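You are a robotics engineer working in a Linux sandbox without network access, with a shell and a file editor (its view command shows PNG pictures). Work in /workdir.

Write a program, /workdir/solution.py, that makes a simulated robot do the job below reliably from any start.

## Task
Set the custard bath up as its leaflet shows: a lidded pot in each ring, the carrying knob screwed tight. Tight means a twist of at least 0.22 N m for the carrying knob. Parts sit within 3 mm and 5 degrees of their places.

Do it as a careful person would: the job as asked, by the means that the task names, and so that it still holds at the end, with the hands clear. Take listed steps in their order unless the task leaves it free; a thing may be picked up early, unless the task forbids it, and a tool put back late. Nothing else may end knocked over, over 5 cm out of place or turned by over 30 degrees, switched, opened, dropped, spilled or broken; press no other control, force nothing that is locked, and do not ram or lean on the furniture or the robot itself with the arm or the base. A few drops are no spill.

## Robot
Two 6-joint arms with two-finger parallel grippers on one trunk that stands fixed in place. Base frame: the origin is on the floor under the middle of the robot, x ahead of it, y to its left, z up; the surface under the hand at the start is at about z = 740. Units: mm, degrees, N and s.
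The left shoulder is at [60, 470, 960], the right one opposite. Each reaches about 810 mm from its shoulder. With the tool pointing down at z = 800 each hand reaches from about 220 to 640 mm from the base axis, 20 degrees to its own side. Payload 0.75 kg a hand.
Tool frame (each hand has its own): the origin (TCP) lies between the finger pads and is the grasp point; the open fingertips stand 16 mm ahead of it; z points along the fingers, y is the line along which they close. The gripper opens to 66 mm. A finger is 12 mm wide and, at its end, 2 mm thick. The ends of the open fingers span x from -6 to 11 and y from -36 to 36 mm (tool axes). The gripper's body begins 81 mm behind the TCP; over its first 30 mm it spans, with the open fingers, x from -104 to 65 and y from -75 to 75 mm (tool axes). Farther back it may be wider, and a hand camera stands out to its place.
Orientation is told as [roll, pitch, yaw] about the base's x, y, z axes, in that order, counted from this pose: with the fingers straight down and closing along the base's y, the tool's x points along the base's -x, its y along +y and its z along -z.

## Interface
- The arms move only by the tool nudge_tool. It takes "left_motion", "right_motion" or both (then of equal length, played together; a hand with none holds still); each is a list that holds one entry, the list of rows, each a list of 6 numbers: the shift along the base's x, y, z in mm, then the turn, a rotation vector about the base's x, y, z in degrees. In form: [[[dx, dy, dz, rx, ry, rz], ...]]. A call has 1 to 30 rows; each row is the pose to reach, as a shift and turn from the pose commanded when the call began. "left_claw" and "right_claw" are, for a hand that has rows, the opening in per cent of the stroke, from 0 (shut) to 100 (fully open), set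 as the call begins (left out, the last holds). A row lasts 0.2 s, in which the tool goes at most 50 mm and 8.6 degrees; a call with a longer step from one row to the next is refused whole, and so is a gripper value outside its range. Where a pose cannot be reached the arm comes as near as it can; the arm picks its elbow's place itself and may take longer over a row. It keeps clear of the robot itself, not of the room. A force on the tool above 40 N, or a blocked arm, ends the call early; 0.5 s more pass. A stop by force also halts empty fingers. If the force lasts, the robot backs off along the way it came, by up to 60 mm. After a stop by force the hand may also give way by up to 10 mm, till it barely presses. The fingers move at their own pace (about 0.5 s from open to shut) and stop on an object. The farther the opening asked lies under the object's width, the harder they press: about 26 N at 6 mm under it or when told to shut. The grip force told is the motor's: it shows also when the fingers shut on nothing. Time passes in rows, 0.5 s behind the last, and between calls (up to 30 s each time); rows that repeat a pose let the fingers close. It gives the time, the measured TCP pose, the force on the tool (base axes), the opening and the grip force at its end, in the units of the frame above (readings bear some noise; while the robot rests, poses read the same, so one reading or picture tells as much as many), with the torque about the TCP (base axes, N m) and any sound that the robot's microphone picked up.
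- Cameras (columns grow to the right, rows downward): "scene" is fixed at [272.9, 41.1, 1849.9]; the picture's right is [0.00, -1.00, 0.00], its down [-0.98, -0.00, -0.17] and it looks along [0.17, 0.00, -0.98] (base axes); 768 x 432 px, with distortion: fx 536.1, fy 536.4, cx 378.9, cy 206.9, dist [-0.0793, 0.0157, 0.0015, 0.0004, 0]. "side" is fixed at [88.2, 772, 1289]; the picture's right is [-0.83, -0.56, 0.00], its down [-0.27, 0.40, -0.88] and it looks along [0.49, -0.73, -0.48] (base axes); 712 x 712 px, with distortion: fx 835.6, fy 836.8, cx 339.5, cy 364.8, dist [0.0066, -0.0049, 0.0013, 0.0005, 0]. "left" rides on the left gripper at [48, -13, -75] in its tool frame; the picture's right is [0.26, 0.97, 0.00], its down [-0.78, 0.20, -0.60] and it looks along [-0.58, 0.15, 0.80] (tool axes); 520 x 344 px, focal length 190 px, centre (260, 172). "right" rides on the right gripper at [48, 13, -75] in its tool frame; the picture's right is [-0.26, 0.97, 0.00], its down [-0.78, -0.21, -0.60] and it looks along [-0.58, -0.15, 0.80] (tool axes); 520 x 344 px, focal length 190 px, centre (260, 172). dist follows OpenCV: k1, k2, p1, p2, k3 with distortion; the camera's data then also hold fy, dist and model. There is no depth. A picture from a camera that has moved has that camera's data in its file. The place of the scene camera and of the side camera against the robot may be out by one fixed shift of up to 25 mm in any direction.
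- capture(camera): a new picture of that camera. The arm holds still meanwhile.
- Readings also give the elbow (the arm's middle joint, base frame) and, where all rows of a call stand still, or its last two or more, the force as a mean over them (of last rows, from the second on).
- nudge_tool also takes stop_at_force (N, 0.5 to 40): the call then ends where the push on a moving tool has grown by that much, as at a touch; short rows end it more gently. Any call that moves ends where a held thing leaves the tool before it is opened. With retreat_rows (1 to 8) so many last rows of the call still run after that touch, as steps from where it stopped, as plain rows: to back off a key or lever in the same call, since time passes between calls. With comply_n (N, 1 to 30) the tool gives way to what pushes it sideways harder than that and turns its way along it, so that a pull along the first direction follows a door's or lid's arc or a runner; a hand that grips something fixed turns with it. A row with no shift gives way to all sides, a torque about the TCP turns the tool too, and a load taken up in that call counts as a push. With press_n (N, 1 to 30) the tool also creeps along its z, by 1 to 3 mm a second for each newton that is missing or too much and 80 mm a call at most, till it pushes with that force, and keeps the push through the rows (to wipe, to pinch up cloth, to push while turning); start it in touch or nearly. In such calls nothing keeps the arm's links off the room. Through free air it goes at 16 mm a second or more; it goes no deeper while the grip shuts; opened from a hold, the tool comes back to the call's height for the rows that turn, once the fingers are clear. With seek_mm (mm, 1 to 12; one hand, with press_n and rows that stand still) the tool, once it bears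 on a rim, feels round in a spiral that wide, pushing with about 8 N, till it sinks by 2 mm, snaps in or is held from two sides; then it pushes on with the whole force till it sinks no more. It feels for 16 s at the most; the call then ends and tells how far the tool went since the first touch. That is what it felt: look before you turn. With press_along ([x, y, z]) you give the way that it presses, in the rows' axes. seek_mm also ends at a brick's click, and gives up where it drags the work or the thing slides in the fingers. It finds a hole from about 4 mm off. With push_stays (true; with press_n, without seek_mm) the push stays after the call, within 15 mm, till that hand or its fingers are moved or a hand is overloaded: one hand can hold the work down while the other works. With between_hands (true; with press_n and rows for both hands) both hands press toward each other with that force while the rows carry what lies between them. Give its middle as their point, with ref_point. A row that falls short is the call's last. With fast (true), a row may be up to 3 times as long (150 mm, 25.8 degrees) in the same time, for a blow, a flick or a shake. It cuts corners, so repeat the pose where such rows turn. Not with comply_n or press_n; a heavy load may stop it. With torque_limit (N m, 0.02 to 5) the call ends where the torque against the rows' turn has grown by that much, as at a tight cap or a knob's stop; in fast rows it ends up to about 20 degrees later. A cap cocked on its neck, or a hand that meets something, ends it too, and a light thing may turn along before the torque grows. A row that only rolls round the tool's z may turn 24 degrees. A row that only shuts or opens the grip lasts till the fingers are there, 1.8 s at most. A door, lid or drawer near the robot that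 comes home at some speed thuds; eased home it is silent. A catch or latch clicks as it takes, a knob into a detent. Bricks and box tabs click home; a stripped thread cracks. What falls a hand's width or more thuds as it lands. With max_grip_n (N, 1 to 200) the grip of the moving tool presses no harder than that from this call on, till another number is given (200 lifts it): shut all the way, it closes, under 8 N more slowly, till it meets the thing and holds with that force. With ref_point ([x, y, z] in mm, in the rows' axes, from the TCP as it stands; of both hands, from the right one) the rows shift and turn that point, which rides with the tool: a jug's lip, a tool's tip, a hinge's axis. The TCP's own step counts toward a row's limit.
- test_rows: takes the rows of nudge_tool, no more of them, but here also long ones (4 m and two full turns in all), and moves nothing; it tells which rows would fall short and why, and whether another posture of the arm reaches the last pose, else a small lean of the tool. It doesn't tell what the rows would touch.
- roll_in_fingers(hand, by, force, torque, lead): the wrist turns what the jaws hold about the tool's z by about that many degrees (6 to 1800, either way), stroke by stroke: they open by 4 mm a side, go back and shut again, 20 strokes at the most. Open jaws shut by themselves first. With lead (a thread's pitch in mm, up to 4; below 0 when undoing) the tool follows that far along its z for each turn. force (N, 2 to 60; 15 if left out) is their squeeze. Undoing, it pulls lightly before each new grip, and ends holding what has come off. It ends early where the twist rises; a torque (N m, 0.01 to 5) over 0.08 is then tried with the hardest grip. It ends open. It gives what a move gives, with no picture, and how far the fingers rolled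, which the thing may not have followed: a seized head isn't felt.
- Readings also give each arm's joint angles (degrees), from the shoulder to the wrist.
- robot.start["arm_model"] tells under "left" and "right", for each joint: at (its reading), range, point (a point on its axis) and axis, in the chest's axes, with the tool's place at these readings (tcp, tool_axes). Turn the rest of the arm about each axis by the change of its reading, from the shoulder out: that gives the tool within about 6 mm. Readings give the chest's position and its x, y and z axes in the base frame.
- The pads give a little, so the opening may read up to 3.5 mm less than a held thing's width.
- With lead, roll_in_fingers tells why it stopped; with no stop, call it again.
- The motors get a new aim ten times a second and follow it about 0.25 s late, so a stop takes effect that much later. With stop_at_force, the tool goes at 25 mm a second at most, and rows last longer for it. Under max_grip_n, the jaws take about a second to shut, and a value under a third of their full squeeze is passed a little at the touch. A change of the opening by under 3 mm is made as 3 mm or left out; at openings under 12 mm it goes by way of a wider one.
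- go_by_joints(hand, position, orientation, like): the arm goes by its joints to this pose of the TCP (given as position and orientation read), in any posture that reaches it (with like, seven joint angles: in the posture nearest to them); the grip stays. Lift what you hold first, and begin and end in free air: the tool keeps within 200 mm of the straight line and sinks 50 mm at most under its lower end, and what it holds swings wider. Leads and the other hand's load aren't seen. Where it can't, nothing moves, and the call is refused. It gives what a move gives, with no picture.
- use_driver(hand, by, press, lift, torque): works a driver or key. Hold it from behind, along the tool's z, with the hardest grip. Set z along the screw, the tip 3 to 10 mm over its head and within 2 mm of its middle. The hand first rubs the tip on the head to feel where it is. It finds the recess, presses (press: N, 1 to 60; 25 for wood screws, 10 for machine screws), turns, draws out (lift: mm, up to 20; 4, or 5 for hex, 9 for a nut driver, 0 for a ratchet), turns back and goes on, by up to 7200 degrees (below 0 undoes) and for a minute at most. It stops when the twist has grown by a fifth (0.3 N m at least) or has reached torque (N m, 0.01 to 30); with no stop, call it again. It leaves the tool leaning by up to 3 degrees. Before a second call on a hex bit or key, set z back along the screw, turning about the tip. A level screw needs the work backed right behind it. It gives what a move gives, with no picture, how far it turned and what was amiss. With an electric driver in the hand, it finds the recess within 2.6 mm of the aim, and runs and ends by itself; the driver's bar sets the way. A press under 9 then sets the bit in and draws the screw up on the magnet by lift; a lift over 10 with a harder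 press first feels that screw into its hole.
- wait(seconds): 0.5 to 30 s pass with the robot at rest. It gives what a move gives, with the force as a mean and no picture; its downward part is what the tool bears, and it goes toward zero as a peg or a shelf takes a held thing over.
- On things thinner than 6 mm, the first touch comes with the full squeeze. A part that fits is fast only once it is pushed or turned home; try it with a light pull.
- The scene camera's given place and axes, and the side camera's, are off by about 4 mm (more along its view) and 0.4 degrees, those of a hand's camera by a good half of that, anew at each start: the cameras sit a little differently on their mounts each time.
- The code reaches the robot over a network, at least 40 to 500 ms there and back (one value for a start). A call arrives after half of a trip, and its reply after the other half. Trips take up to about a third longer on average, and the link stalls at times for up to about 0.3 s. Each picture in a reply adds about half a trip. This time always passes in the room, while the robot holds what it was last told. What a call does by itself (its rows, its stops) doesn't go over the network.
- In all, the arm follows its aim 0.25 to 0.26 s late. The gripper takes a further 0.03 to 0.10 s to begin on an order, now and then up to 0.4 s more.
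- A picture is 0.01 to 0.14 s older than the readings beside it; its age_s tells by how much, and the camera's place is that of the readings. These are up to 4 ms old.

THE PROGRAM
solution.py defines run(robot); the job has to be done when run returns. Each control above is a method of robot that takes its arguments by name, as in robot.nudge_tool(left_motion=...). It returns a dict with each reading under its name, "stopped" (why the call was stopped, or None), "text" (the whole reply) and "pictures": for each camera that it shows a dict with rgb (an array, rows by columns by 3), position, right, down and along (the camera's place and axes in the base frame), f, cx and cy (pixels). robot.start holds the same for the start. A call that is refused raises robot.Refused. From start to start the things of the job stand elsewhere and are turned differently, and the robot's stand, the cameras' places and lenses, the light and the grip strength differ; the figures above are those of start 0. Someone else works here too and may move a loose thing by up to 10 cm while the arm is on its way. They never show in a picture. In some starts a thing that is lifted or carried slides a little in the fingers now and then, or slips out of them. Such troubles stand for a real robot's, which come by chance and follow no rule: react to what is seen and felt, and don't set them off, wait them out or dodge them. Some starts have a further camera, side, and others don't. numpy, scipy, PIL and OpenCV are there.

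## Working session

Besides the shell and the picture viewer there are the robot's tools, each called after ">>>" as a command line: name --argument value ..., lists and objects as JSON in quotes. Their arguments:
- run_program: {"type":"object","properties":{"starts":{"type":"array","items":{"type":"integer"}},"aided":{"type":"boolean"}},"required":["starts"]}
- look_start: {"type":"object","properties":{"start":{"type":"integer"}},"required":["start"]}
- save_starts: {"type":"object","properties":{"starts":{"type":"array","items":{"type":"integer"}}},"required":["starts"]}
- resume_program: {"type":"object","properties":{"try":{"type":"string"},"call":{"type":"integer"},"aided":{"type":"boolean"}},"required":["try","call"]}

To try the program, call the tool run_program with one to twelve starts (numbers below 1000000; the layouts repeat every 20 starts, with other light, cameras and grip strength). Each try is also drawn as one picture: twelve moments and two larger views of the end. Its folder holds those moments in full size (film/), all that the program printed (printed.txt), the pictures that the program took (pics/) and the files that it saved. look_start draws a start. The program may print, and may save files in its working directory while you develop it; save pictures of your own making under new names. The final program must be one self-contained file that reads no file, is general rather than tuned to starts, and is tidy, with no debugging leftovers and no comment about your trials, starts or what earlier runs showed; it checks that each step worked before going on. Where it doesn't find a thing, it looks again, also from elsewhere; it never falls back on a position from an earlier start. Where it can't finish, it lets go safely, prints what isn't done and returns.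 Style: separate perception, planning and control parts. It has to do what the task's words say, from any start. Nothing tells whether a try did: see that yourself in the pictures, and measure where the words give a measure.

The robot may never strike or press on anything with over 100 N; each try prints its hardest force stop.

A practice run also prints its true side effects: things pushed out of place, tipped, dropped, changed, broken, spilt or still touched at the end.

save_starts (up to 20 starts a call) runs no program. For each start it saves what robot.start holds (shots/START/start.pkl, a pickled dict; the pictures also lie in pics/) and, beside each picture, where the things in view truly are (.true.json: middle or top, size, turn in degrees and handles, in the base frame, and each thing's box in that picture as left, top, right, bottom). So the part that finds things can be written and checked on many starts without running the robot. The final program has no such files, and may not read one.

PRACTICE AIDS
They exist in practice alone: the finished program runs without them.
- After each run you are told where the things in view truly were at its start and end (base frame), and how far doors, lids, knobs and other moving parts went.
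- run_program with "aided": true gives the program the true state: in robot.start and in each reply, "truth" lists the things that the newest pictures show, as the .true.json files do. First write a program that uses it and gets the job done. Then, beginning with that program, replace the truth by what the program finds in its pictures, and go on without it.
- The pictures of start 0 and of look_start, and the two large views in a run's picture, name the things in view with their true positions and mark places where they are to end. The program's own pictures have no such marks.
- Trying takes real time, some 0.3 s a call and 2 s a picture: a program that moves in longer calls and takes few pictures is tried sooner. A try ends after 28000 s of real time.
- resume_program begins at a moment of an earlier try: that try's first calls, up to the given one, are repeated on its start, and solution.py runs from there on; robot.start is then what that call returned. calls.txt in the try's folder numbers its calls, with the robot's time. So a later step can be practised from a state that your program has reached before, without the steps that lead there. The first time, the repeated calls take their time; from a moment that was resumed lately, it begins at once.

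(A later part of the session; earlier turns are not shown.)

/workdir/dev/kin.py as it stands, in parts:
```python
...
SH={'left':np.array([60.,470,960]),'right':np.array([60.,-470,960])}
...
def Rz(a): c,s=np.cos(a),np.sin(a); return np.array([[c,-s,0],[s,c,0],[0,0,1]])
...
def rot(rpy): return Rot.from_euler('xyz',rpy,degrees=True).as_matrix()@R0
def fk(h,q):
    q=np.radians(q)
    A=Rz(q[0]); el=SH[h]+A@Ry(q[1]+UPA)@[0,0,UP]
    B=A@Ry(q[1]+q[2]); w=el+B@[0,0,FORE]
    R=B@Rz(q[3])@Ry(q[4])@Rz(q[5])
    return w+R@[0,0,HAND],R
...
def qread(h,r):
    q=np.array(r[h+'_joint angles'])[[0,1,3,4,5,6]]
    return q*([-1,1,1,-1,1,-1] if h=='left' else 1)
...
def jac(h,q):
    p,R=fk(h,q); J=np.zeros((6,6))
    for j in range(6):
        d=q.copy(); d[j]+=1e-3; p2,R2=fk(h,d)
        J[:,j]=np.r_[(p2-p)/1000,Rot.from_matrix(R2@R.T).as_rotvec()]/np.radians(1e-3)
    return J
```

View /workdir/dev/a.png

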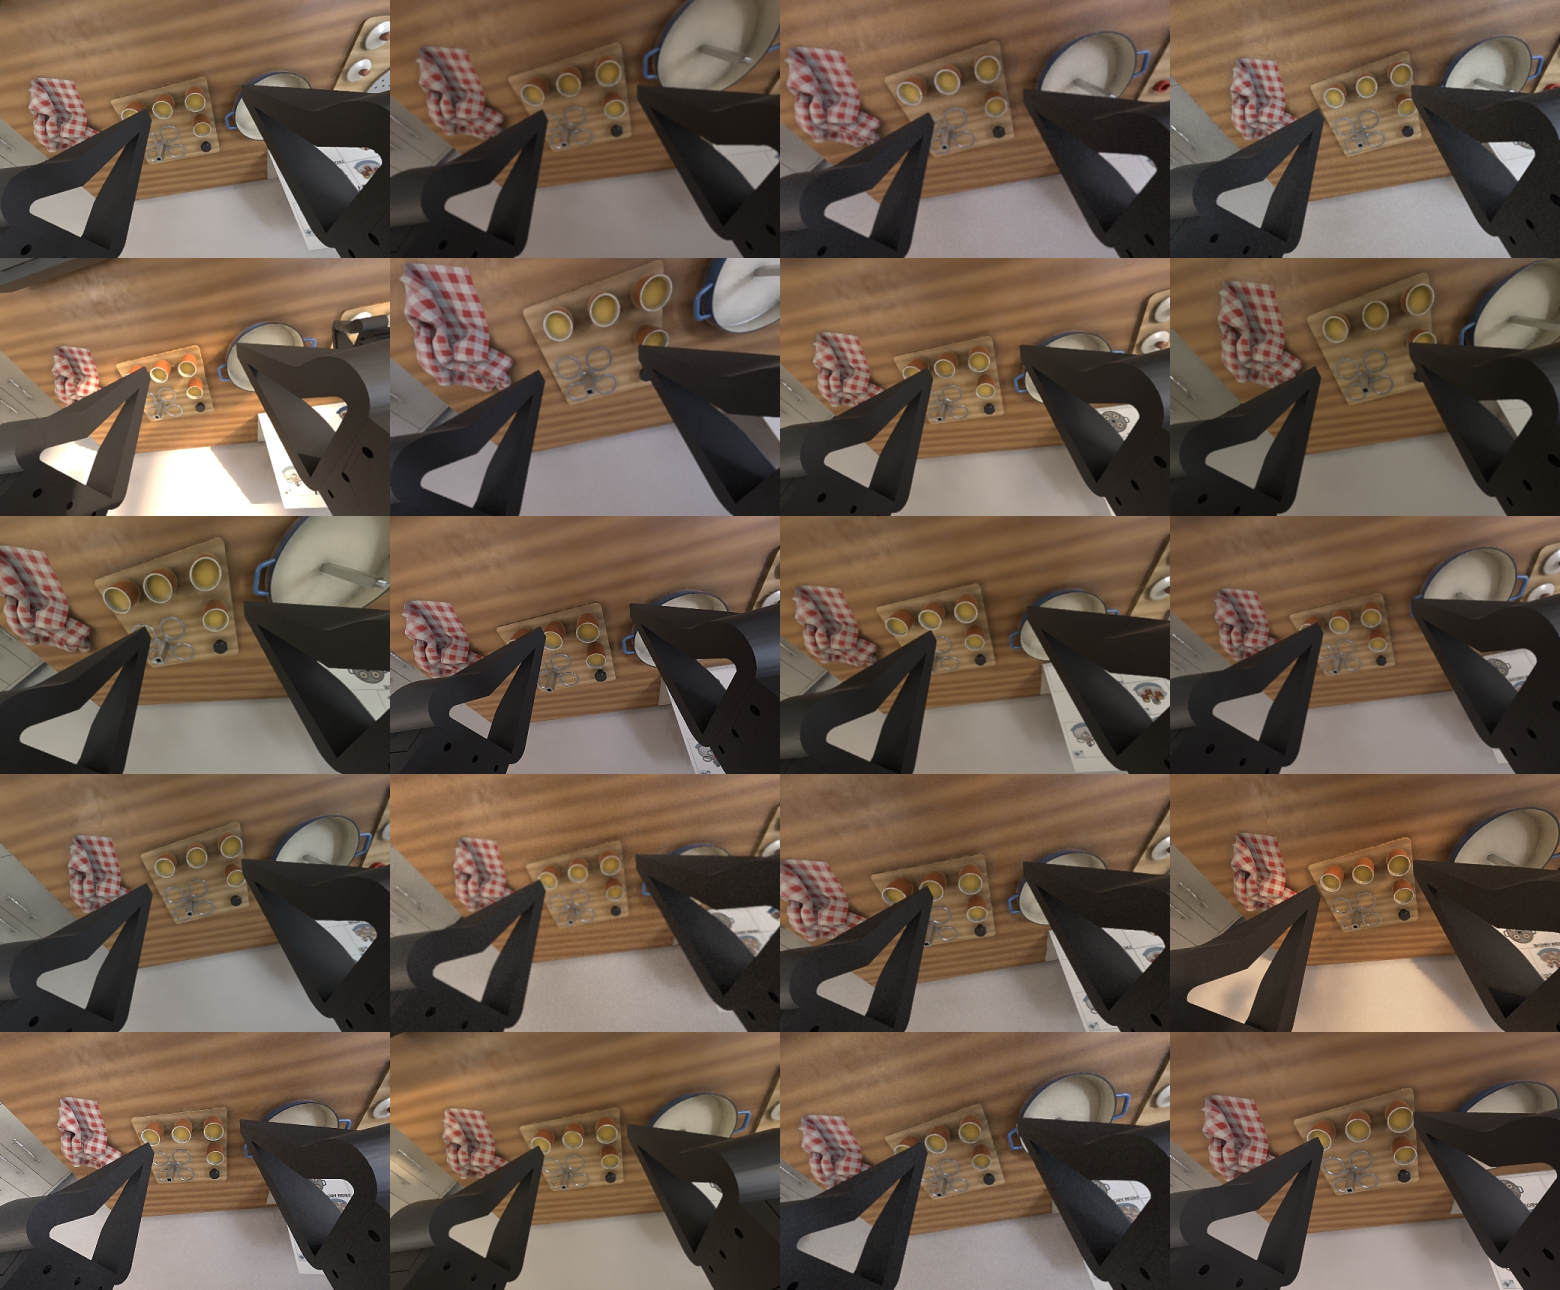

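```bash
cd /workdir; cat > dev/geo.py <<'E'
"""offline bundle: part dimensions + true camera poses"""
import sys; sys.path.insert(0,'dev')
from kin import *
import pickle, cv2, json
np.set_printoptions(precision=2,suppress=True,linewidth=200)
D=dict(pan_ro=106,pan_ri=103,pan_z=45,pan_zi=45,post=6.5,post_z=108,post_t=4.5,post_zt=112,
 tri_r=91,tri_z=7,hub_ro=14,hub_ri=10,hub_z=27,sl_ro=14.5,sl_ri=10,sl_z=15,
 ring_c=40,ring_ro=35,ring_ri=28,ring_z=3,tube_o=12,tube_i=7,tube_z=66,
 pot_ro=26,pot_ri=23,pot_z=58,lid_r=27,lid_z=7,bud_r=8.5,knob_r=16.5,knob_z=29,board=140,board_z=9.5)
FIX=('pot_z','tube_z','hub_z','sl_z','knob_z')
def circ(r,z,cx=0,cy=0,n=48):
    a=np.arange(n)*2*np.pi/n
    return np.c_[cx+r*np.cos(a),cy+r*np.sin(a),np.full(n,z)],np.c_[-np.sin(a),np.cos(a),0*a]
def seg(a,b,n=8):
    a,b=np.array(a,float),np.array(b,float); t=(np.arange(n)[:,None]+1)/(n+1)
    return a+(b-a)*t,np.tile((b-a)/np.linalg.norm(b-a),(n,1))
def sq(h,z,n=5):
    c=[(h,h),(-h,h),(-h,-h),(h,-h)]
    return [seg((*c[i],z),(*c[(i+1)%4],z),n) for i in range(4)]
def limb(r,z0,z1,eye):
    d=np.hypot(*eye[:2]); a=np.arctan2(eye[1],eye[0]); b=np.arccos(min(r/d,1))
    return [seg((r*np.cos(a+s*b),r*np.sin(a+s*b),z0),(r*np.cos(a+s*b),r*np.sin(a+s*b),z1),5) for s in (1,-1)]
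def facing(c,eye,sign):
    P,T=c; N=np.c_[T[:,1],-T[:,0]]
    return P,T,sign*np.einsum('ij,ij->i',N,(eye-P)[:,:2])>0
def model(k,d,eye):
    far=lambda c:facing(c,eye,-1); near=lambda c:facing(c,eye,1)
    if k=='pan':
        h=d['post']
        L=[far(circ(d['pan_ro'],d['pan_z'],n=150)),circ(d['pan_ri'],d['pan_zi'],n=150)]+[near(c) for c in sq(h,d['post_z'],4)]+[near(c) for c in sq(d['post_t'],d['post_zt'],3)]
        for sx in(1,-1):
            for sy in(1,-1):
                P,T=seg((sx*h,sy*h,50),(sx*h,sy*h,105),14); L.append((P,T,np.full(14,(eye[0]*sx>h)!=(eye[1]*sy>h))))
    if k=='trivet': L=[far(circ(d['tri_r'],d['tri_z'],n=120)),far(circ(d['hub_ro'],d['hub_z'],n=24)),circ(d['hub_ri'],d['hub_z'],n=24)]
    if k=='sleeve': L=[far(circ(d['sl_ro'],d['sl_z'],n=24)),circ(d['sl_ri'],d['sl_z'],n=24),near(circ(d['sl_ro'],0.3,n=24))]
    if k=='holder':
        c=d['ring_c']; L=[f(circ(r,d['ring_z'],x*c,y*c,36)) for x in(1,-1) for y in(1,-1) for r,f in((d['ring_ro'],far),(d['ring_ri'],near))]+sq(d['tube_o'],d['tube_z'])+sq(d['tube_i'],d['tube_z'])
    if k=='pot': L=[circ(d['pot_ro'],d['pot_z']),near(circ(d['pot_ri'],d['pot_z']))]
    if k=='lid': L=[circ(d['lid_r'],d['lid_z'])]
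    if k=='knob': L=[far(circ(d['knob_r'],d['knob_z'],n=24))]
    if k=='board': L=[far(c) for c in sq(d['board'],d['board_z'],25)]
    return [np.concatenate(x) for x in zip(*[(c[0],c[1],c[2] if len(c)>2 else np.ones(len(c[0]),bool)) for c in L])]
def world0():
    W=[('pan',(546,-28,740),-86),('board',(555,-330,740),0),('holder',(610,-385,750),0),('knob',(640,-235,750),0)]
    W+=[('pot',(x,y,750),0) for x,y in((540,-230),(455,-230),(455,-315),(455,-400))]
    W+=[('board',(536,295,740),-8),('trivet',(584,329,750),0),('sleeve',(601,181,750),0)]+[('lid',(x,y,750),0) for x,y in((494,195),(420,210),(431,294),(443,378))]
    return [[k,np.array(p,float),float(y)] for k,p,y in W]
OCC=dict(pan=(0,0),pot=(26,58),lid=(9,30),holder=(17,66),knob=(19,29),trivet=(14,27),sleeve=(14.5,15),board=(0,0))
def fmask(h):
    m=np.ones((344,520),np.uint8)
    for P in([(197,142),(206,160),(170,344),(0,344),(0,205),(85,192)],[(319,110),(520,118),(520,344),(430,344),(318,131)]): cv2.fillPoly(m,[np.array(P)],0)
    return m if h=='right' else cv2.erode(m[:,::-1].copy(),np.ones((7,7)))
class V:
    def __init__(s,h,p,st,name):
        s.h=h; s.name=name; s.im=p['rgb'].astype(np.float32); s.Rc=Rot.from_matrix(np.c_[p['right'],p['down'],p['along']]).as_matrix(); s.pc=np.array(p['position']); s.f=p['f']
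        s.tcp=np.array(st[h+'_position']); s.x=np.zeros(6); s.mask=fmask(h); s.q=qread(h,st); s.Rt=rot(st[h+'_orientation']); s.F=st[h+'_wrist_force']
    def cam(s,x):
        Q=Rot.from_rotvec(x[3:],degrees=True).as_matrix(); return Q@s.Rc,s.tcp+x[:3]+Q@(s.pc-s.tcp)
    def pts(s,W,d,x,eye=None):
        R,c=s.cam(x); eye=s.cam(s.x)[1]; P=[];T=[];M=[];I=[]
        for i,(k,p,y) in enumerate(W):
            Q=Rz(np.radians(y)); a,b,m=model(k,d,Q.T@(eye-p)); P.append(a@Q.T+p);T.append(b@Q.T);M.append(m);I.append(np.full(len(m),i))
        P,T,M,I=map(np.concatenate,(P,T,M,I))
        pr=lambda X:(lambda C:C[:,:2]/np.maximum(C[:,2:],1)*s.f+[259.5,171.5])((X-c)@R)
        return pr(P),pr(P+T*.1),M,P,I
def occl(P,I,eye,W):
    o=np.zeros(len(P),bool)
    for i,(k,p,y) in enumerate(W):
        r,h=OCC[k]
        if k=='pan': r,h=106,45
        if not r: continue
        d=eye-P; tm=np.clip((p[2]+h-1-P[:,2])/d[:,2],0,1)
        t=np.clip(((p-P)[:,:2]*d[:,:2]).sum(1)/(d[:,:2]**2).sum(1),0,tm)
        o|=(np.linalg.norm((P+d*t[:,None]-p)[:,:2],axis=1)<r+np.where(I==i,-1,2))&(tm>0)&((I!=i)|(k!='pan'))
    return o
def match(v,W,d,L):
    u,u2,M,P,I=v.pts(W,d,v.x); t=u2-u; t/=np.linalg.norm(t,axis=1)[:,None]+1e-12; n=np.c_[t[:,1],-t[:,0]]
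    eye=v.cam(v.x)[1]
    ok=M&(u[:,0]>3)&(u[:,0]<516)&(u[:,1]>3)&(u[:,1]<340)&(np.linalg.norm(P-eye,axis=1)<420)&~occl(P,I,eye,W)
    ok[ok]=v.mask[u[ok,1].astype(int),u[ok,0].astype(int)]>0
    u=u[ok];n=n[ok];t=t[ok]; S=np.arange(-L-1,L+1.01,.25)
    G=(u[:,None]+n[:,None]*S[:,None])
    C=sum(cv2.remap(v.im,(G+k*t[:,None]).astype(np.float32),None,cv2.INTER_CUBIC) for k in(-1,0,1))/3
    g=np.linalg.norm(C[:,6:]-C[:,:-6],axis=2); S=S[3:-3]
    pk=np.zeros_like(g); pk[:,1:-1]=g[:,1:-1]*((g[:,1:-1]>=g[:,2:])&(g[:,1:-1]>g[:,:-2]))
    j=np.clip((np.minimum(pk,60)*np.exp(-.5*(S/(L*.6))**2)).argmax(1),1,len(S)-2); r=np.arange(len(j))
    a,b,c=g[r,j-1],g[r,j],g[r,j+1]; off=S[j]+.25*np.clip(.5*(a-c)/(a-2*b+c-1e-9),-1,1)
    w=np.clip((pk[r,j]-10)/30,0,1)
    return ok,n,u+n*off[:,None],w,off
def fitcam(v,W,d,Ls=(10,10,7,5,4,3,2,2)):
    for L in Ls:
        ok,n,tg,w,off=match(v,W,d,L)
        f=lambda x:((v.pts(W,d,x)[0][ok]-tg)*n).sum(1)
        r=f(v.x); J=np.stack([(f(v.x+e*.01)-r)/.01 for e in np.eye(6)],1); dx=np.zeros(6)
        for it in range(6):
            ww=w/(1+((r+J@dx)/(L/5))**2)**2; dx=-np.linalg.solve(J.T@(J*ww[:,None])+np.eye(6)*.05,J.T@(ww*r)+.01*v.x)
        v.x=v.x+dx
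    return (w*(abs(off)<.7)).sum()/len(w),len(w)
def draw(v,W,d,s=3):
    im=cv2.resize(v.im.astype(np.uint8),None,fx=s,fy=s,interpolation=cv2.INTER_CUBIC)[...,::-1].copy()
    ok=match(v,W,d,2)[0]
    for u in v.pts(W,d,v.x)[0][ok]: cv2.circle(im,tuple(((u+.5)*s-.5).round().astype(int)),1,(0,255,0),-1)
    return im
def load():
    Vs=[]
    s,L=pickle.load(open('runs/003_start0/log.pkl','rb')); st=s
    for i,(n,t,k,r) in enumerate(L):
        if n!='capture': st=r
        elif k['camera'] in SH: Vs.append(V(k['camera'],r['pictures'][k['camera']],st,f'3:{i}'))
    s,L=pickle.load(open('runs/004_start0/log.pkl','rb'))
    for i,e in enumerate(L):
        if e['name']=='capture' and e['args']['camera'] in SH: h=e['args']['camera']; Vs.append(V(h,e['reply']['pictures'][h],e['state'],f'4:{i}'))
    return Vs
if __name__=='__main__':
    Vs=load(); W=world0(); prev=np.zeros(6)
    for v in Vs:
        best=None
        for x0 in(np.zeros(6),prev):
            v.x=x0.copy(); sc=fitcam(v,W,D)
            if best is None or sc[0]>best[0][0]: best=(sc,v.x)
        v.sc,v.x=best; prev=v.x
        print(v.name,v.h,v.tcp,v.x,v.Rt.T@v.x[3:],np.round(v.sc,2))
    pickle.dump([(v.name,v.x,v.sc) for v in Vs],open('dev/cams.pkl','wb'))
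E
time python3 dev/geo.py
```

```text
3:5 left [583.5 329.3 899.6] [ 5.35  2.09 -7.03 -0.86  2.82  0.42] [ 0.86  2.82 -0.43] [  0.64 208.  ]
3:8 left [583.  329.7 836.7] [ 4.38  2.08 -7.05 -1.14  2.85  0.27] [ 1.14  2.85 -0.25] [  0.6 183. ]
3:11 left [581.8 328.2 797.1] [ 5.12  0.63 -6.67 -0.78  3.34 -0.04] [0.78 3.34 0.04] [  0.48 127.  ]
3:16 left [593.4 230.2 920.3] [ 0.07  7.47 -4.09 -1.53  2.1   0.4 ] [ 1.52  2.1  -0.4 ] [  0.74 250.  ]
3:19 left [595.  211.8 888. ] [-3.46  6.14 -3.53 -1.26  0.97  0.71] [ 1.25  0.97 -0.72] [  0.65 222.  ]
3:22 left [600.3 192.4 851.3] [-2.63  4.36 -2.28 -1.08  1.23  0.93] [ 1.04  1.21 -1.  ] [  0.7 157. ]
3:27 left [431.7 293.5 892.8] [ 1.8   0.22 -5.79  0.22  1.92  1.07] [-0.19  1.93 -1.06] [  0.7 305. ]
3:30 left [428.2 295.5 837.4] [ 1.38  0.1  -6.1   0.32  1.82  1.17] [-0.32  1.82 -1.17] [  0.7 272. ]
3:33 left [432.1 293.1 804.6] [ 1.38 -0.44 -5.94  0.49  1.85  1.13] [-0.49  1.84 -1.13] [  0.61 242.  ]
3:38 left [496.5 110.8 981. ] [ 1.14  4.54 -3.16 -0.02  1.64  0.87] [ 0.02  1.64 -0.87] [  0.78 437.  ]
3:41 left [496.3 110.4 980.4] [ 1.32  4.85 -3.32 -0.06  1.71  0.83] [ 0.05  1.71 -0.84] [  0.77 437.  ]
3:44 left [496.8 107.1 976.5] [ 1.01  4.56 -3.27 -0.06  1.67  0.86] [ 0.05  1.67 -0.86] [  0.78 438.  ]
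3:50 right [ 610.  -385.9  924.9] [1.02 6.11 8.43 0.69 0.2  0.51] [-0.68  0.2  -0.52] [  0.43 229.  ]
3:53 right [ 610.7 -385.1  884. ] [1.44 2.72 5.13 1.37 0.22 0.32] [-1.37  0.22 -0.3 ] [  0.4 217. ]
3:56 right [ 608.3 -384.2  841.4] [ 0.35  1.91  3.64  1.49  0.03 -0.12] [-1.49  0.03  0.1 ] [  0.37 186.  ]
3:61 right [ 618.3 -335.4  950.9] [-2.34  6.49  7.12  1.18 -1.56  1.21] [-1.18 -1.57 -1.21] [  0.46 259.  ]
3:64 right [ 621.8 -315.6  935.1] [-1.56  2.38  7.19  1.89 -1.5   1.18] [-1.91 -1.5  -1.16] [  0.5 255. ]
3:67 right [ 625.1 -285.7  877.3] [1.35 0.25 4.46 2.57 0.35 1.58] [-2.57  0.36 -1.57] [  0.45 219.  ]
3:72 right [ 453.6 -312.8  930.8] [1.61 0.25 2.14 3.2  0.43 0.44] [-3.2   0.4  -0.45] [  0.63 465.  ]
3:75 right [ 452.7 -314.8  876.6] [ 0.73  2.99  0.54  1.94 -0.04  0.07] [-1.94 -0.03 -0.08] [  0.52 387.  ]
3:78 right [ 453.9 -317.4  836.9] [-0.23  2.02  0.27  2.72 -0.99  0.28] [-2.72 -0.99 -0.28] [  0.46 345.  ]
3:83 right [ 513.1 -132.4  983. ] [3.98 1.57 2.74 3.1  0.59 1.79] [-3.12  0.6  -1.75] [  0.69 545.  ]
3:86 right [ 513.3 -132.2  983. ] [2.09 2.86 3.01 2.87 0.25 2.07] [-2.9   0.26 -2.03] [  0.66 547.  ]
3:89 right [ 512.5 -126.4  973. ] [1.83 3.21 2.66 2.8  0.23 2.06] [-2.82  0.22 -2.04] [  0.64 543.  ]
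4:195 right [ 399.4 -255.   910.1] [ 0.03 -2.12  2.04  2.29  1.1   0.22] [-2.21  1.04  0.73] [  0.68 465.  ]
4:199 right [ 324.9 -116.6  963.1] [-6.15  4.32 -3.28  1.92 -0.6   0.16] [-1.57 -1.25  0.2 ] [  0.81 324.  ]
4:203 right [ 409.9 -228.1  918.6] [ 0.42  0.96  3.31  2.99 -0.46 -0.34] [-1.41 -2.61  0.67] [  0.6 433. ]
4:207 right [ 440.  -264.2  976.5] [-2.29 -0.08  3.32  2.02 -0.09  0.24] [-1.91 -0.32  0.62] [  0.61 511.  ]
4:211 right [ 363.6 -273.4  919.1] [-3.78  2.85 -1.82  2.48 -1.83 -0.1 ] [-0.68 -3.01  0.16] [  0.67 457.  ]
4:215 right [ 368.9 -168.1 1004.8] [-4.54  5.36  5.87  2.5  -0.41  0.01] [-0.61 -2.45  0.09] [  0.79 300.  ]
4:219 right [443.9 -90.7 908.6] [ 3.9  -1.33  9.06  1.91 -0.32  0.59] [-0.88 -1.81 -0.23] [  0.76 303.  ]
4:223 right [ 384.4 -215.6 1002.2] [-5.79  1.93  1.12  2.01  0.06  0.35] [-2.   -0.04  0.42] [  0.74 432.  ]
4:227 right [ 356.5 -213.4 1003.7] [-8.48  3.87 -2.39  2.67 -1.63  0.54] [-1.08 -2.95 -0.45] [  0.82 354.  ]
4:230 right [517.2 -57.6 932.3] [-0.2   8.5   8.22 -0.07 -0.76 -0.43] [ 0.71 -0.52  0.03] [  0.69 315.  ]
4:234 right [523.9 -48.9 882.8] [-3.94  7.69  9.78 -0.96 -1.78 -2.67] [ 3.23 -0.7   0.52] [  0.58 307.  ]
4:238 right [544.2 -29.5 875.2] [-2.1   6.73  7.92 -0.65 -2.49 -2.23] [ 3.09 -1.42 -0.23] [  0.55 247.  ]
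4:243 right [526.2 -35.4 883. ] [ 3.26 -0.79 -1.11  0.19 -0.5   1.08] [-0.83 -0.53 -0.69] [  0.5 263. ]
4:247 right [536.2 -46.4 881.9] [ 3.55  1.5  -0.51 -1.31  0.49  0.73] [-0.5   1.4  -0.52] [  0.31 353.  ]
4:253 right [519.2 -65.5 925.8] [-3.4  -2.44  5.07  2.23 -1.8   0.11] [-0.1   2.86 -0.17] [  0.67 477.  ]
4:255 right [542.1 -33.6 884.1] [ 0.32  1.09  7.64  0.77 -0.91 -0.23] [-0.37  1.16  0.03] [  0.69 414.  ]
4:259 right [ 636.5 -237.5  926.2] [-3.57 -4.89  6.5   2.43 -2.44 -0.17] [0.4  3.39 0.49] [  0.68 474.  ]
4:261 right [ 638.3 -236.7  851.6] [ 1.13 -6.48  4.18  2.61 -1.39 -0.46] [0.86 2.63 1.15] [  0.68 237.  ]
4:264 right [ 607.9 -384.8  888.8] [ 3.74 -5.51  1.69  2.71 -0.3  -0.08] [2.1  1.27 1.19] [  0.58 422.  ]
4:266 right [ 609.  -385.1  855.1] [ 1.83 -4.38  0.99  1.62 -1.09 -0.44] [0.75 1.61 0.93] [  0.54 347.  ]
real	0m14.842s
user	0m14.731s
sys	0m0.212s
```

```bash
cd /workdir; cat > dev/geo2.py <<'E'
import sys; sys.path.insert(0,'dev')
from geo import *
import copy
Vs=load(); W=world0()
for v,(n,x,sc) in zip(Vs,pickle.load(open('dev/cams.pkl','rb'))): v.x=x
for v in Vs:
    if v.name in('4:243','4:247'): v.x=np.array([-2,6,7,-.5,-1.5,-1.])
keys=[k for k in D if k not in FIX]; d0=np.array([D[k] for k in keys],float); nd=len(keys)
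W0=world0(); z=np.zeros(nd+3*len(W))
def unpack(z):
    d=dict(D); d.update(zip(keys,d0+z[:nd]))
    return [[k,p+[z[nd+3*i],z[nd+3*i+1],0],y+z[nd+3*i+2]] for i,(k,p,y) in enumerate(W0)],d
pw=np.r_[np.full(nd,.02),np.full(3*len(W),20.)]
for L in (5,5,4,4,3,3,2,2,2):
    W,d=unpack(z); H=np.diag(pw); b=pw*z
    for v in Vs:
        fitcam(v,W,d,(L,))
        ok,n,tg,w,off=match(v,W,d,L)
        f=lambda x,z:((v.pts(*unpack(z),x)[0][ok]-tg)*n).sum(1)
        r=f(v.x,z); J=np.stack([(f(v.x+e*.01,z)-r)/.01 for e in np.eye(6)],1); K=np.stack([(f(v.x,z+e*.01)-r)/.01 for e in np.eye(len(z))],1)
        ww=w/(1+(r/(L/3))**2)**2
        A=np.linalg.inv(J.T@(J*ww[:,None])+.01*np.eye(6)); B=K.T@(J*ww[:,None])
        H=H+K.T@(K*ww[:,None])-B@A@B.T; b=b+K.T@(ww*r)-B@A@J.T@(ww*r); v.upd=(A,B,J.T@(ww*r))
    dz=-np.linalg.solve(H,b); z=z+dz
    for v in Vs: A,B,g=v.upd; v.x=v.x-A@(g+B.T@dz)
W,d=unpack(z); print({k:round(float(x),2) for k,x in d.items()}); print(z[nd:].reshape(-1,3).T)
for v in Vs:
    v.sc=fitcam(v,W,d,(3,2,2)); print(v.name,v.h[0],v.q.round(),v.x,np.round(v.sc[0],2),v.F)
pickle.dump((W,d,[(v.name,v.x,v.sc) for v in Vs]),open('dev/geo.pkl','wb'))
g=lambda n:draw([v for v in Vs if v.name==n][0],W,d)
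cv2.imwrite('dev/a.png',np.vstack([g('3:78')[:520],g('4:238')[:450],g('3:33')[:500]]))
E
time python3 dev/geo2.py
```

```text
{'pan_ro': 105.34, 'pan_ri': 102.64, 'pan_z': 41.88, 'pan_zi': 40.51, 'post': 5.98, 'post_z': 108.35, 'post_t': 5.84, 'post_zt': 108.43, 'tri_r': 91.18, 'tri_z': 9.05, 'hub_ro': 13.16, 'hub_ri': 8.86, 'hub_z': 27.0, 'sl_ro': 14.19, 'sl_ri': 9.87, 'sl_z': 15.0, 'ring_c': 40.93, 'ring_ro': 33.96, 'ring_ri': 28.36, 'ring_z': 1.91, 'tube_o': 10.76, 'tube_i': 6.39, 'tube_z': 66.0, 'pot_ro': 25.3, 'pot_ri': 23.13, 'pot_z': 58.0, 'lid_r': 26.74, 'lid_z': 8.27, 'bud_r': 8.5, 'knob_r': 16.36, 'knob_z': 29.0, 'board': 139.89, 'board_z': 9.04}
[[ 0.1  -0.13  0.02 -0.19  0.05  0.04  0.07  0.05 -0.23 -0.04 -0.   -0.19  0.15  0.42 -0.13]
 [ 0.27  0.13 -0.07  0.02 -0.02 -0.08 -0.09 -0.01  0.24  0.06 -0.46 -0.13 -0.06  0.06  0.13]
 [ 0.02  0.02  0.01  0.   -0.    0.   -0.    0.    0.25  0.    0.   -0.   -0.    0.    0.  ]]
3:5 l [-15.  42.  56.  -0.  82. -15.] [ 1.28 -0.92 -4.84  0.12  1.56  0.95] 0.88 [-18.5, 5.9, -1.0]
3:8 l [-15.  46.  62.   0.  73. -15.] [ 1.41 -0.66 -4.85  0.09  1.66  1.03] 0.83 [-10.1, 2.6, 2.5]
3:11 l [-15.  49.  64.  -0.  68. -15.] [ 1.68 -0.95 -4.81  0.1   1.69  1.01] 0.72 [-11.7, 2.2, 2.2]
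3:16 l [-24.  63.  12.   0. 105. -24.] [-1.66  2.17 -5.57  0.09  1.52  0.69] 0.94 [1.0, 0.3, -0.2]
3:19 l [-26.  66.  12.   0. 101. -26.] [-1.65  2.21 -5.37  0.14  1.49  0.73] 0.94 [-1.4, 0.2, 2.7]
3:22 l [-27.  68.  16.   0.  93. -27.] [-1.34  1.81 -4.87  0.2   1.46  0.72] 0.85 [-26.4, 13.7, 15.9]
3:27 l [-25.  18.  99.  -0.  65. -25.] [ 1.54 -0.84 -4.77  0.56  1.69  1.17] 0.89 [12.5, -6.8, -1.8]
3:30 l [-25.  22. 105.  -0.  54. -25.] [ 1.4  -0.39 -5.02  0.53  1.61  1.21] 0.81 [-5.3, 3.5, 1.4]
3:33 l [-26.  26. 105.   0.  48. -26.] [ 1.37 -0.39 -4.84  0.47  1.59  1.16] 0.73 [1.0, -1.8, 4.2]
3:38 l [-40.  56.  14.   0. 109. -39.] [ 0.58  2.16 -5.35  0.7   1.51  0.8 ] 0.91 [-5.6, 5.2, 0.1]
3:41 l [-40.  56.  15.   0. 109. -39.] [ 0.47  2.47 -5.47  0.68  1.51  0.78] 0.92 [-4.9, 5.2, 1.1]
3:44 l [-40.  57.  13.   0. 109. -40.] [ 0.39  2.23 -5.46  0.67  1.53  0.79] 0.91 [0.3, 0.5, 3.2]
3:50 r [ 9. 46. 43.  0. 91.  9.] [2.31 3.86 5.18 1.42 0.19 0.63] 0.5 [-2.6, -1.1, -0.4]
3:53 r [ 9. 46. 52.  0. 82.  9.] [1.21 3.22 4.44 1.3  0.17 0.11] 0.47 [3.2, 0.8, 3.5]
3:56 r [ 9. 49. 55.  0. 77.  9.] [ 0.19  2.37  3.2   1.46  0.06 -0.21] 0.49 [-12.0, -2.3, 1.9]
3:61 r [ 14.  60.  13.  -0. 108.  13.] [-3.52  6.97  4.6   0.99 -2.    1.25] 0.53 [-5.4, -1.1, 1.4]
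3:64 r [ 15.  62.  12.  -0. 106.  15.] [-2.48  0.96  5.21  1.9  -1.82  1.3 ] 0.49 [-1.1, -0.9, 3.1]
3:67 r [ 18.  66.  14.  -0. 100.  18.] [2.19 2.96 2.19 1.7  0.55 1.71] 0.52 [-9.2, -3.0, 1.3]
3:72 r [22. 16. 93.  0. 71. 21.] [ 0.97  2.74 -1.53  2.65 -0.09  0.33] 0.87 [14.5, 5.9, -0.7]
3:75 r [22. 20. 98.  0. 62. 22.] [ 1.01  2.38 -1.6   2.42 -0.12 -0.05] 0.85 [-6.0, -1.1, 2.4]
3:78 r [ 21.  24. 101.   0.  55.  21.] [ 0.83  1.87 -1.34  2.37 -1.12 -0.25] 0.66 [5.2, 1.4, 3.0]
3:83 r [ 37.  57.  12.  -0. 110.  37.] [3.65 3.24 0.45 2.59 0.66 2.03] 0.94 [0.2, 1.3, 0.8]
3:86 r [ 37.  56.  13.  -0. 110.  37.] [3.53 3.41 0.57 2.56 0.59 2.03] 0.94 [-2.8, -2.5, 2.3]
3:89 r [ 37.  57.  13.  -0. 110.  37.] [3.61 3.47 0.15 2.53 0.72 2.07] 0.94 [-3.4, -3.1, 0.7]
4:195 r [ 40.   4. 118. -23.  41.  53.] [ 0.84 -2.43 -1.24  1.93  0.8   0.48] 0.68 [9.9, 9.1, -1.7]
4:199 r [56. 11. 95. -8. 63. 38.] [-0.66  2.7  -0.83  1.88  1.34  0.48] 0.94 [-6.6, -9.9, -3.1]
4:203 r [ 32.  10. 107.   8.  50. -23.] [ 1.47  2.57  1.23  2.24 -0.28 -0.2 ] 0.89 [11.4, 7.7, -1.1]
4:207 r [ 33.   2. 107. -14.  49.  34.] [ 0.68  0.75 -0.8   1.93  0.41  0.34] 0.89 [1.4, 0.8, 5.2]
4:211 r [ 32.   2. 116.   2.  54. -10.] [ 0.46  3.36 -0.06  2.28 -0.04 -0.09] 0.92 [9.3, 6.3, -0.5]
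4:215 r [ 41.   7.  93.   7.  68. -27.] [-0.06  4.45  2.16  2.56  0.34  0.42] 0.96 [10.5, 8.7, 1.6]
4:219 r [ 41.  24.  91.  16.  39. -30.] [ 3.26  1.55  4.1   1.86 -0.31 -0.63] 0.9 [-9.8, -8.5, 1.1]
4:223 r [ 45.   0. 103. -16.  60.  48.] [ 0.19  1.62 -1.54  1.94  1.23  0.66] 0.96 [-7.4, -9.3, -4.7]
4:227 r [40.  2. 98.  1. 72.  1.] [-0.48  4.15 -0.04  2.51  0.58  0.66] 0.96 [10.3, 8.4, 0.6]
4:230 r [42. 33. 73.  1. 39. -1.] [ 2.87 -0.11  3.46  1.79 -0.1  -0.11] 0.86 [1.7, 1.5, 5.0]
4:234 r [42. 36. 84.  3. 16. -2.] [-4.85  5.48  7.33 -0.05 -1.24 -3.07] 0.5 [1.8, 2.4, 5.1]
4:238 r [42. 40. 79.  2. 11. -2.] [ 1.66  2.67  3.91  0.53 -1.45 -1.98] 0.55 [1.9, 2.3, 5.2]
4:243 r [ 50.  39.  80. -57.  26.  74.] [ 3.3  -0.95  2.42  0.82  2.24 -0.21] 0.55 [1.1, 2.5, 4.6]
4:247 r [ 34.  40.  78.  58.  29. -76.] [-3.18 -6.36  4.44  1.41 -2.23 -3.45] 0.59 [2.7, 1.1, 4.4]
4:253 r [ 39.  34.  72.  12.  43. 158.] [ 1.81 -2.37  1.99  2.47 -0.14  0.1 ] 0.89 [-13.3, -11.0, -2.4]
4:255 r [ 40.  44.  63.  13.  39. 157.] [ 2.73 -2.2   2.86  2.19 -0.1  -0.13] 0.85 [-14.7, -10.3, 1.6]
4:259 r [ 19.  36.  68.  11.  44. 158.] [ 1.91 -3.06  1.77  2.24 -0.8   0.2 ] 0.91 [-17.9, -6.1, -1.0]
4:261 r [ 19.  42.  73.  15.  33. 154.] [ 2.32 -4.46  1.31  2.03 -0.96 -0.33] 0.91 [1.2, 1.4, 4.3]
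4:264 r [  6.  28.  87.  11.  38. 158.] [ 0.9  -3.63  0.71  1.92 -1.27 -0.21] 0.88 [17.0, 2.5, -4.0]
4:266 r [  6.  31.  90.  13.  31. 155.] [ 1.25 -4.45  0.45  1.64 -1.22 -0.48] 0.84 [3.4, 0.6, 4.4]
real	1m15.494s
user	1m52.234s
sys	0m0.159s
```

View /workdir/dev/a.png

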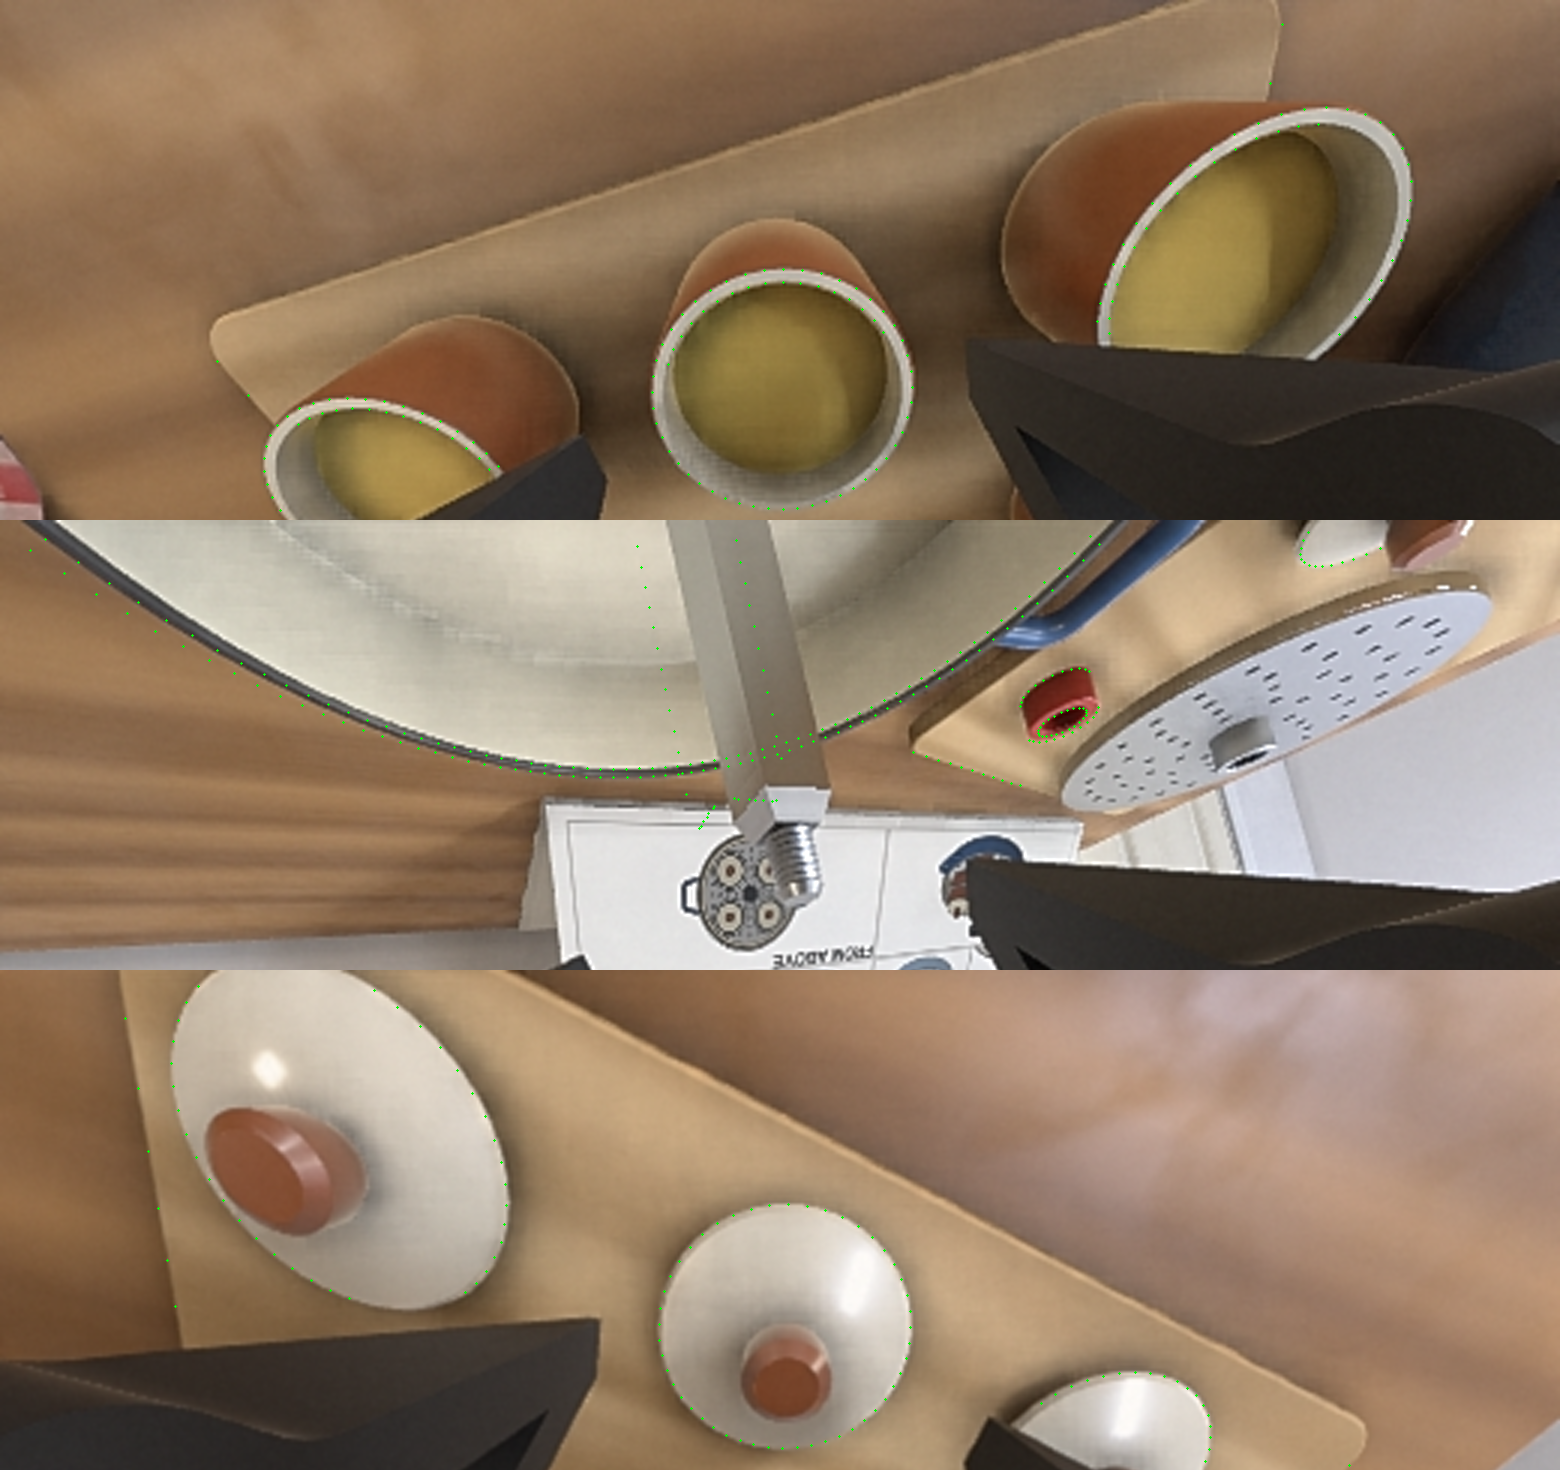

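```bash
cd /workdir; cat > dev/geo3.py <<'E'
import sys; sys.path.insert(0,'dev')
from geo import *
Vs=load(); W,d,C=pickle.load(open('dev/geo.pkl','rb'))
for v,(n,x,sc) in zip(Vs,C): v.x=x; v.sc=sc
def basis(v):
    J=jac(v.h,v.q); Jd=np.r_[J[:3]*1000*np.pi/180,J[3:]]
    q=np.radians(v.q); p,R=fk(v.h,v.q)
    rad=np.array([np.cos(q[0]),np.sin(q[0]),0])
    hand=R[:,2]@rad
    t2=np.sin(q[1]+q[2])+.3*hand; t1=1.4*np.sin(q[1]+UPA)+t2
    m=np.cross(R[:,2],[0,0,-1.])
    t4=m@J[3:,4]; t3=m@J[3:,3]
    mount=np.block([[R,np.zeros((3,3))],[np.zeros((3,3)),R]])
    return np.c_[Jd,Jd[:,1]*t1,Jd[:,2]*t2,Jd[:,3]*t3,Jd[:,4]*t4,mount,np.eye(6)]
sig=np.r_[.5,.5,.5,2,2,2,.3,.5,1,1,3,3,3,2,2,2,3,3,3,.3,.3,.3]
out=[]
for h in SH:
    G=[v for v in Vs if v.h==h and v.sc[0]>.7]
    w=np.array([1,1,1,5,5,5.])
    A=np.vstack([basis(v)*w[:,None] for v in G]); b=np.concatenate([v.x*w for v in G])
    th=np.linalg.solve(A.T@A+np.diag(.3/sig**2),A.T@b); print(h,th)
    for v in Vs:
        if v.h==h:
            if v in G: print(v.name,v.x-basis(v)@th)
            v.pred=basis(v)@th
pickle.dump([(v.name,v.x if v.sc[0]>.7 else v.pred,v.sc) for v in Vs],open('dev/cams.pkl','wb'))
E
python3 dev/geo3.py; sed -i "/4:243/d; /^for v in Vs:$/{N;/keys=/s/^for v in Vs:\n//}" dev/geo2.py; sed -n 4,9p dev/geo2.py
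```

```text
left [ 0.25  0.7  -0.45 -0.5   2.02 -0.35 -0.03 -0.73  0.07 -0.32 -1.99 -0.82  1.77 -0.05  0.03 -0.35  1.18 -0.72 -2.96  0.05 -0.02 -0.07]
3:5 [ 0.58 -0.72 -0.23  0.12 -0.01  0.01]
3:8 [ 0.59 -0.53  0.13  0.05  0.07 -0.01]
3:11 [ 0.89 -0.85  0.43  0.04  0.08 -0.06]
3:16 [-0.65  0.83 -0.32 -0.18 -0.05 -0.07]
3:19 [-0.76  0.76 -0.16 -0.15 -0.06 -0.05]
3:22 [-0.85  0.39  0.31 -0.09 -0.08 -0.12]
3:27 [-0.39 -0.13 -0.54  0.17  0.06  0.07]
3:30 [-0.47  0.11 -0.04  0.09 -0.06  0.04]
3:33 [-0.38 -0.12  0.64 -0.01 -0.09 -0.05]
3:38 [ 0.59 -0.03 -0.04  0.01  0.04  0.08]
3:41 [ 0.46  0.3  -0.17 -0.01  0.04  0.06]
3:44 [ 0.42 -0.03 -0.12 -0.02  0.06  0.08]
right [-0.61 -0.43  0.86  2.54 -1.42 -0.94  0.   -0.14  0.11  0.04 -2.06  0.38  1.53  0.23  0.12 -0.94 -0.19 -1.52  1.06  0.24 -0.01 -0.09]
3:72 [-0.73 -0.22 -0.57  0.   -0.05  0.  ]
3:75 [-0.72  0.01 -0.82 -0.08 -0.01  0.  ]
3:83 [ 0.24  0.38  0.38  0.03  0.02 -0.06]
3:86 [ 0.14  0.55  0.5   0.   -0.05 -0.05]
3:89 [ 0.26  0.58  0.1  -0.04  0.04  0.03]
4:199 [ 0.01  0.46  0.21 -0.02 -0.01 -0.07]
4:203 [ 0.08 -0.35  0.07  0.08  0.    0.05]
4:207 [-0.08 -0.66 -0.26 -0.01 -0.06 -0.04]
4:211 [-0.08 -0.16  0.18  0.02  0.    0.04]
4:215 [ 0.34 -0.1   1.1   0.07  0.14 -0.03]
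4:219 [ 0.06  0.43  0.52 -0.06  0.03 -0.04]
4:223 [ 0.48 -0.22  0.22  0.03  0.12 -0.07]
4:227 [-0.12 -0.24  0.52  0.07  0.05  0.02]
4:230 [-0.23 -0.62 -0.01 -0.   -0.1  -0.08]
4:253 [-0.22 -0.07  0.02  0.1  -0.02  0.06]
4:255 [-0.13  0.6   0.54 -0.1   0.05 -0.05]
4:259 [ 0.26 -0.17 -0.24  0.    0.01  0.1 ]
4:261 [ 0.03  0.02 -0.77  0.05 -0.08  0.07]
4:264 [ 0.09 -0.27 -0.66 -0.02 -0.07  0.06]
4:266 [ 0.33  0.   -1.   -0.1  -0.01  0.05]
Vs=load(); W=world0()
for v,(n,x,sc) in zip(Vs,pickle.load(open('dev/cams.pkl','rb'))): v.x=x
for v in Vs:
    if v.name in('4:243','4:247'): v.x=np.array([-2,6,7,-.5,-1.5,-1.])
keys=[k for k in D if k not in FIX]; d0=np.array([D[k] for k in keys],float); nd=len(keys)
W0=world0(); z=np.zeros(nd+3*len(W))
```

```bash
cd /workdir; sed -i '6,7d' dev/geo2.py; sed -i "s/pan_z=45,pan_zi=45,post=6.5,post_z=108,post_t=4.5,post_zt=112/pan_z=42,pan_zi=41,post=6,post_z=109,post_t=4.5,post_zt=113/; s/ring_c=40,ring_ro=35/ring_c=41,ring_ro=34/; s/tube_o=12,tube_i=7/tube_o=11,tube_i=6.5/; s/tri_z=7,hub_ro=14,hub_ri=10/tri_z=9,hub_ro=13.3,hub_ri=9/; s/for L in (5,5,4,4,3,3,2,2,2)/for L in (4,3,3,2,2,2)/; s/; print(v.name,v.h\[0\].*//" dev/geo.py dev/geo2.py; sed -i "s/g('3:78')\[:520\],g('4:238')\[:450\],g('3:33')\[:500\]/g('3:56')[:560],g('4:238')[:450]/" dev/geo2.py; python3 dev/geo2.py; python3 dev/geo3.py | awk '/left|right/ || /3:5|3:6|4:2[34]/'
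```

```text
{'pan_ro': 105.24, 'pan_ri': 102.65, 'pan_z': 41.79, 'pan_zi': 40.08, 'post': 6.0, 'post_z': 108.16, 'post_t': 3.71, 'post_zt': 112.42, 'tri_r': 91.15, 'tri_z': 9.2, 'hub_ro': 13.16, 'hub_ri': 8.85, 'hub_z': 27.0, 'sl_ro': 14.17, 'sl_ri': 9.86, 'sl_z': 15.0, 'ring_c': 41.02, 'ring_ro': 33.65, 'ring_ri': 28.46, 'ring_z': 3.03, 'tube_o': 10.55, 'tube_i': 6.2, 'tube_z': 66.0, 'pot_ro': 25.31, 'pot_ri': 23.13, 'pot_z': 58.0, 'lid_r': 26.81, 'lid_z': 8.23, 'bud_r': 8.5, 'knob_r': 16.14, 'knob_z': 29.0, 'board': 139.72, 'board_z': 9.38}
[[ 0.16 -0.18  0.03 -0.13  0.02  0.02  0.05  0.07 -0.31 -0.04  0.01 -0.17  0.14  0.45 -0.12]
 [ 0.23  0.11 -0.   -0.01 -0.01 -0.09 -0.07 -0.03  0.25  0.08 -0.46 -0.15 -0.06  0.06  0.15]
 [ 0.01  0.01  0.05  0.   -0.    0.    0.    0.    0.26 -0.    0.   -0.   -0.    0.    0.  ]]
left [ 0.24  0.66 -0.42 -0.5   1.97 -0.34 -0.   -0.71  0.03 -0.32 -1.99 -0.8   1.59 -0.08  0.   -0.34  1.26 -0.72 -2.73  0.05 -0.02 -0.03]
3:5 [ 0.56 -0.61 -0.12  0.08 -0.01  0.01]
right [-0.73 -0.34  0.74  2.53 -1.34 -0.98  0.01 -0.12  0.05  0.05 -1.81  0.41  1.97  0.27  0.08 -0.98 -0.97 -0.7   1.53  0.29 -0.1  -0.05]
3:50 [-0.96 -0.65 -0.56  0.02 -0.05 -0.01]
3:53 [-0.93 -0.48 -0.7   0.02 -0.02 -0.03]
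3:56 [-0.94 -0.32 -0.67  0.02 -0.01  0.05]
3:61 [ 0.89 -0.06  0.12  0.02 -0.07  0.05]
3:64 [ 1.11  0.05  0.4   0.05 -0.1   0.02]
3:67 [-0.29 -0.03 -1.45 -0.03  0.23 -0.09]
4:230 [-0.48 -0.48  0.19  0.04 -0.09 -0.03]
4:234 [-0.09 -0.22  0.23 -0.02 -0.04 -0.02]
4:238 [-0.24 -0.3  -0.05 -0.01 -0.07 -0.01]
4:243 [-0.15 -0.12  0.22  0.03 -0.14 -0.08]
4:247 [-0.23  0.48 -0.01 -0.06 -0.02  0.15]
```

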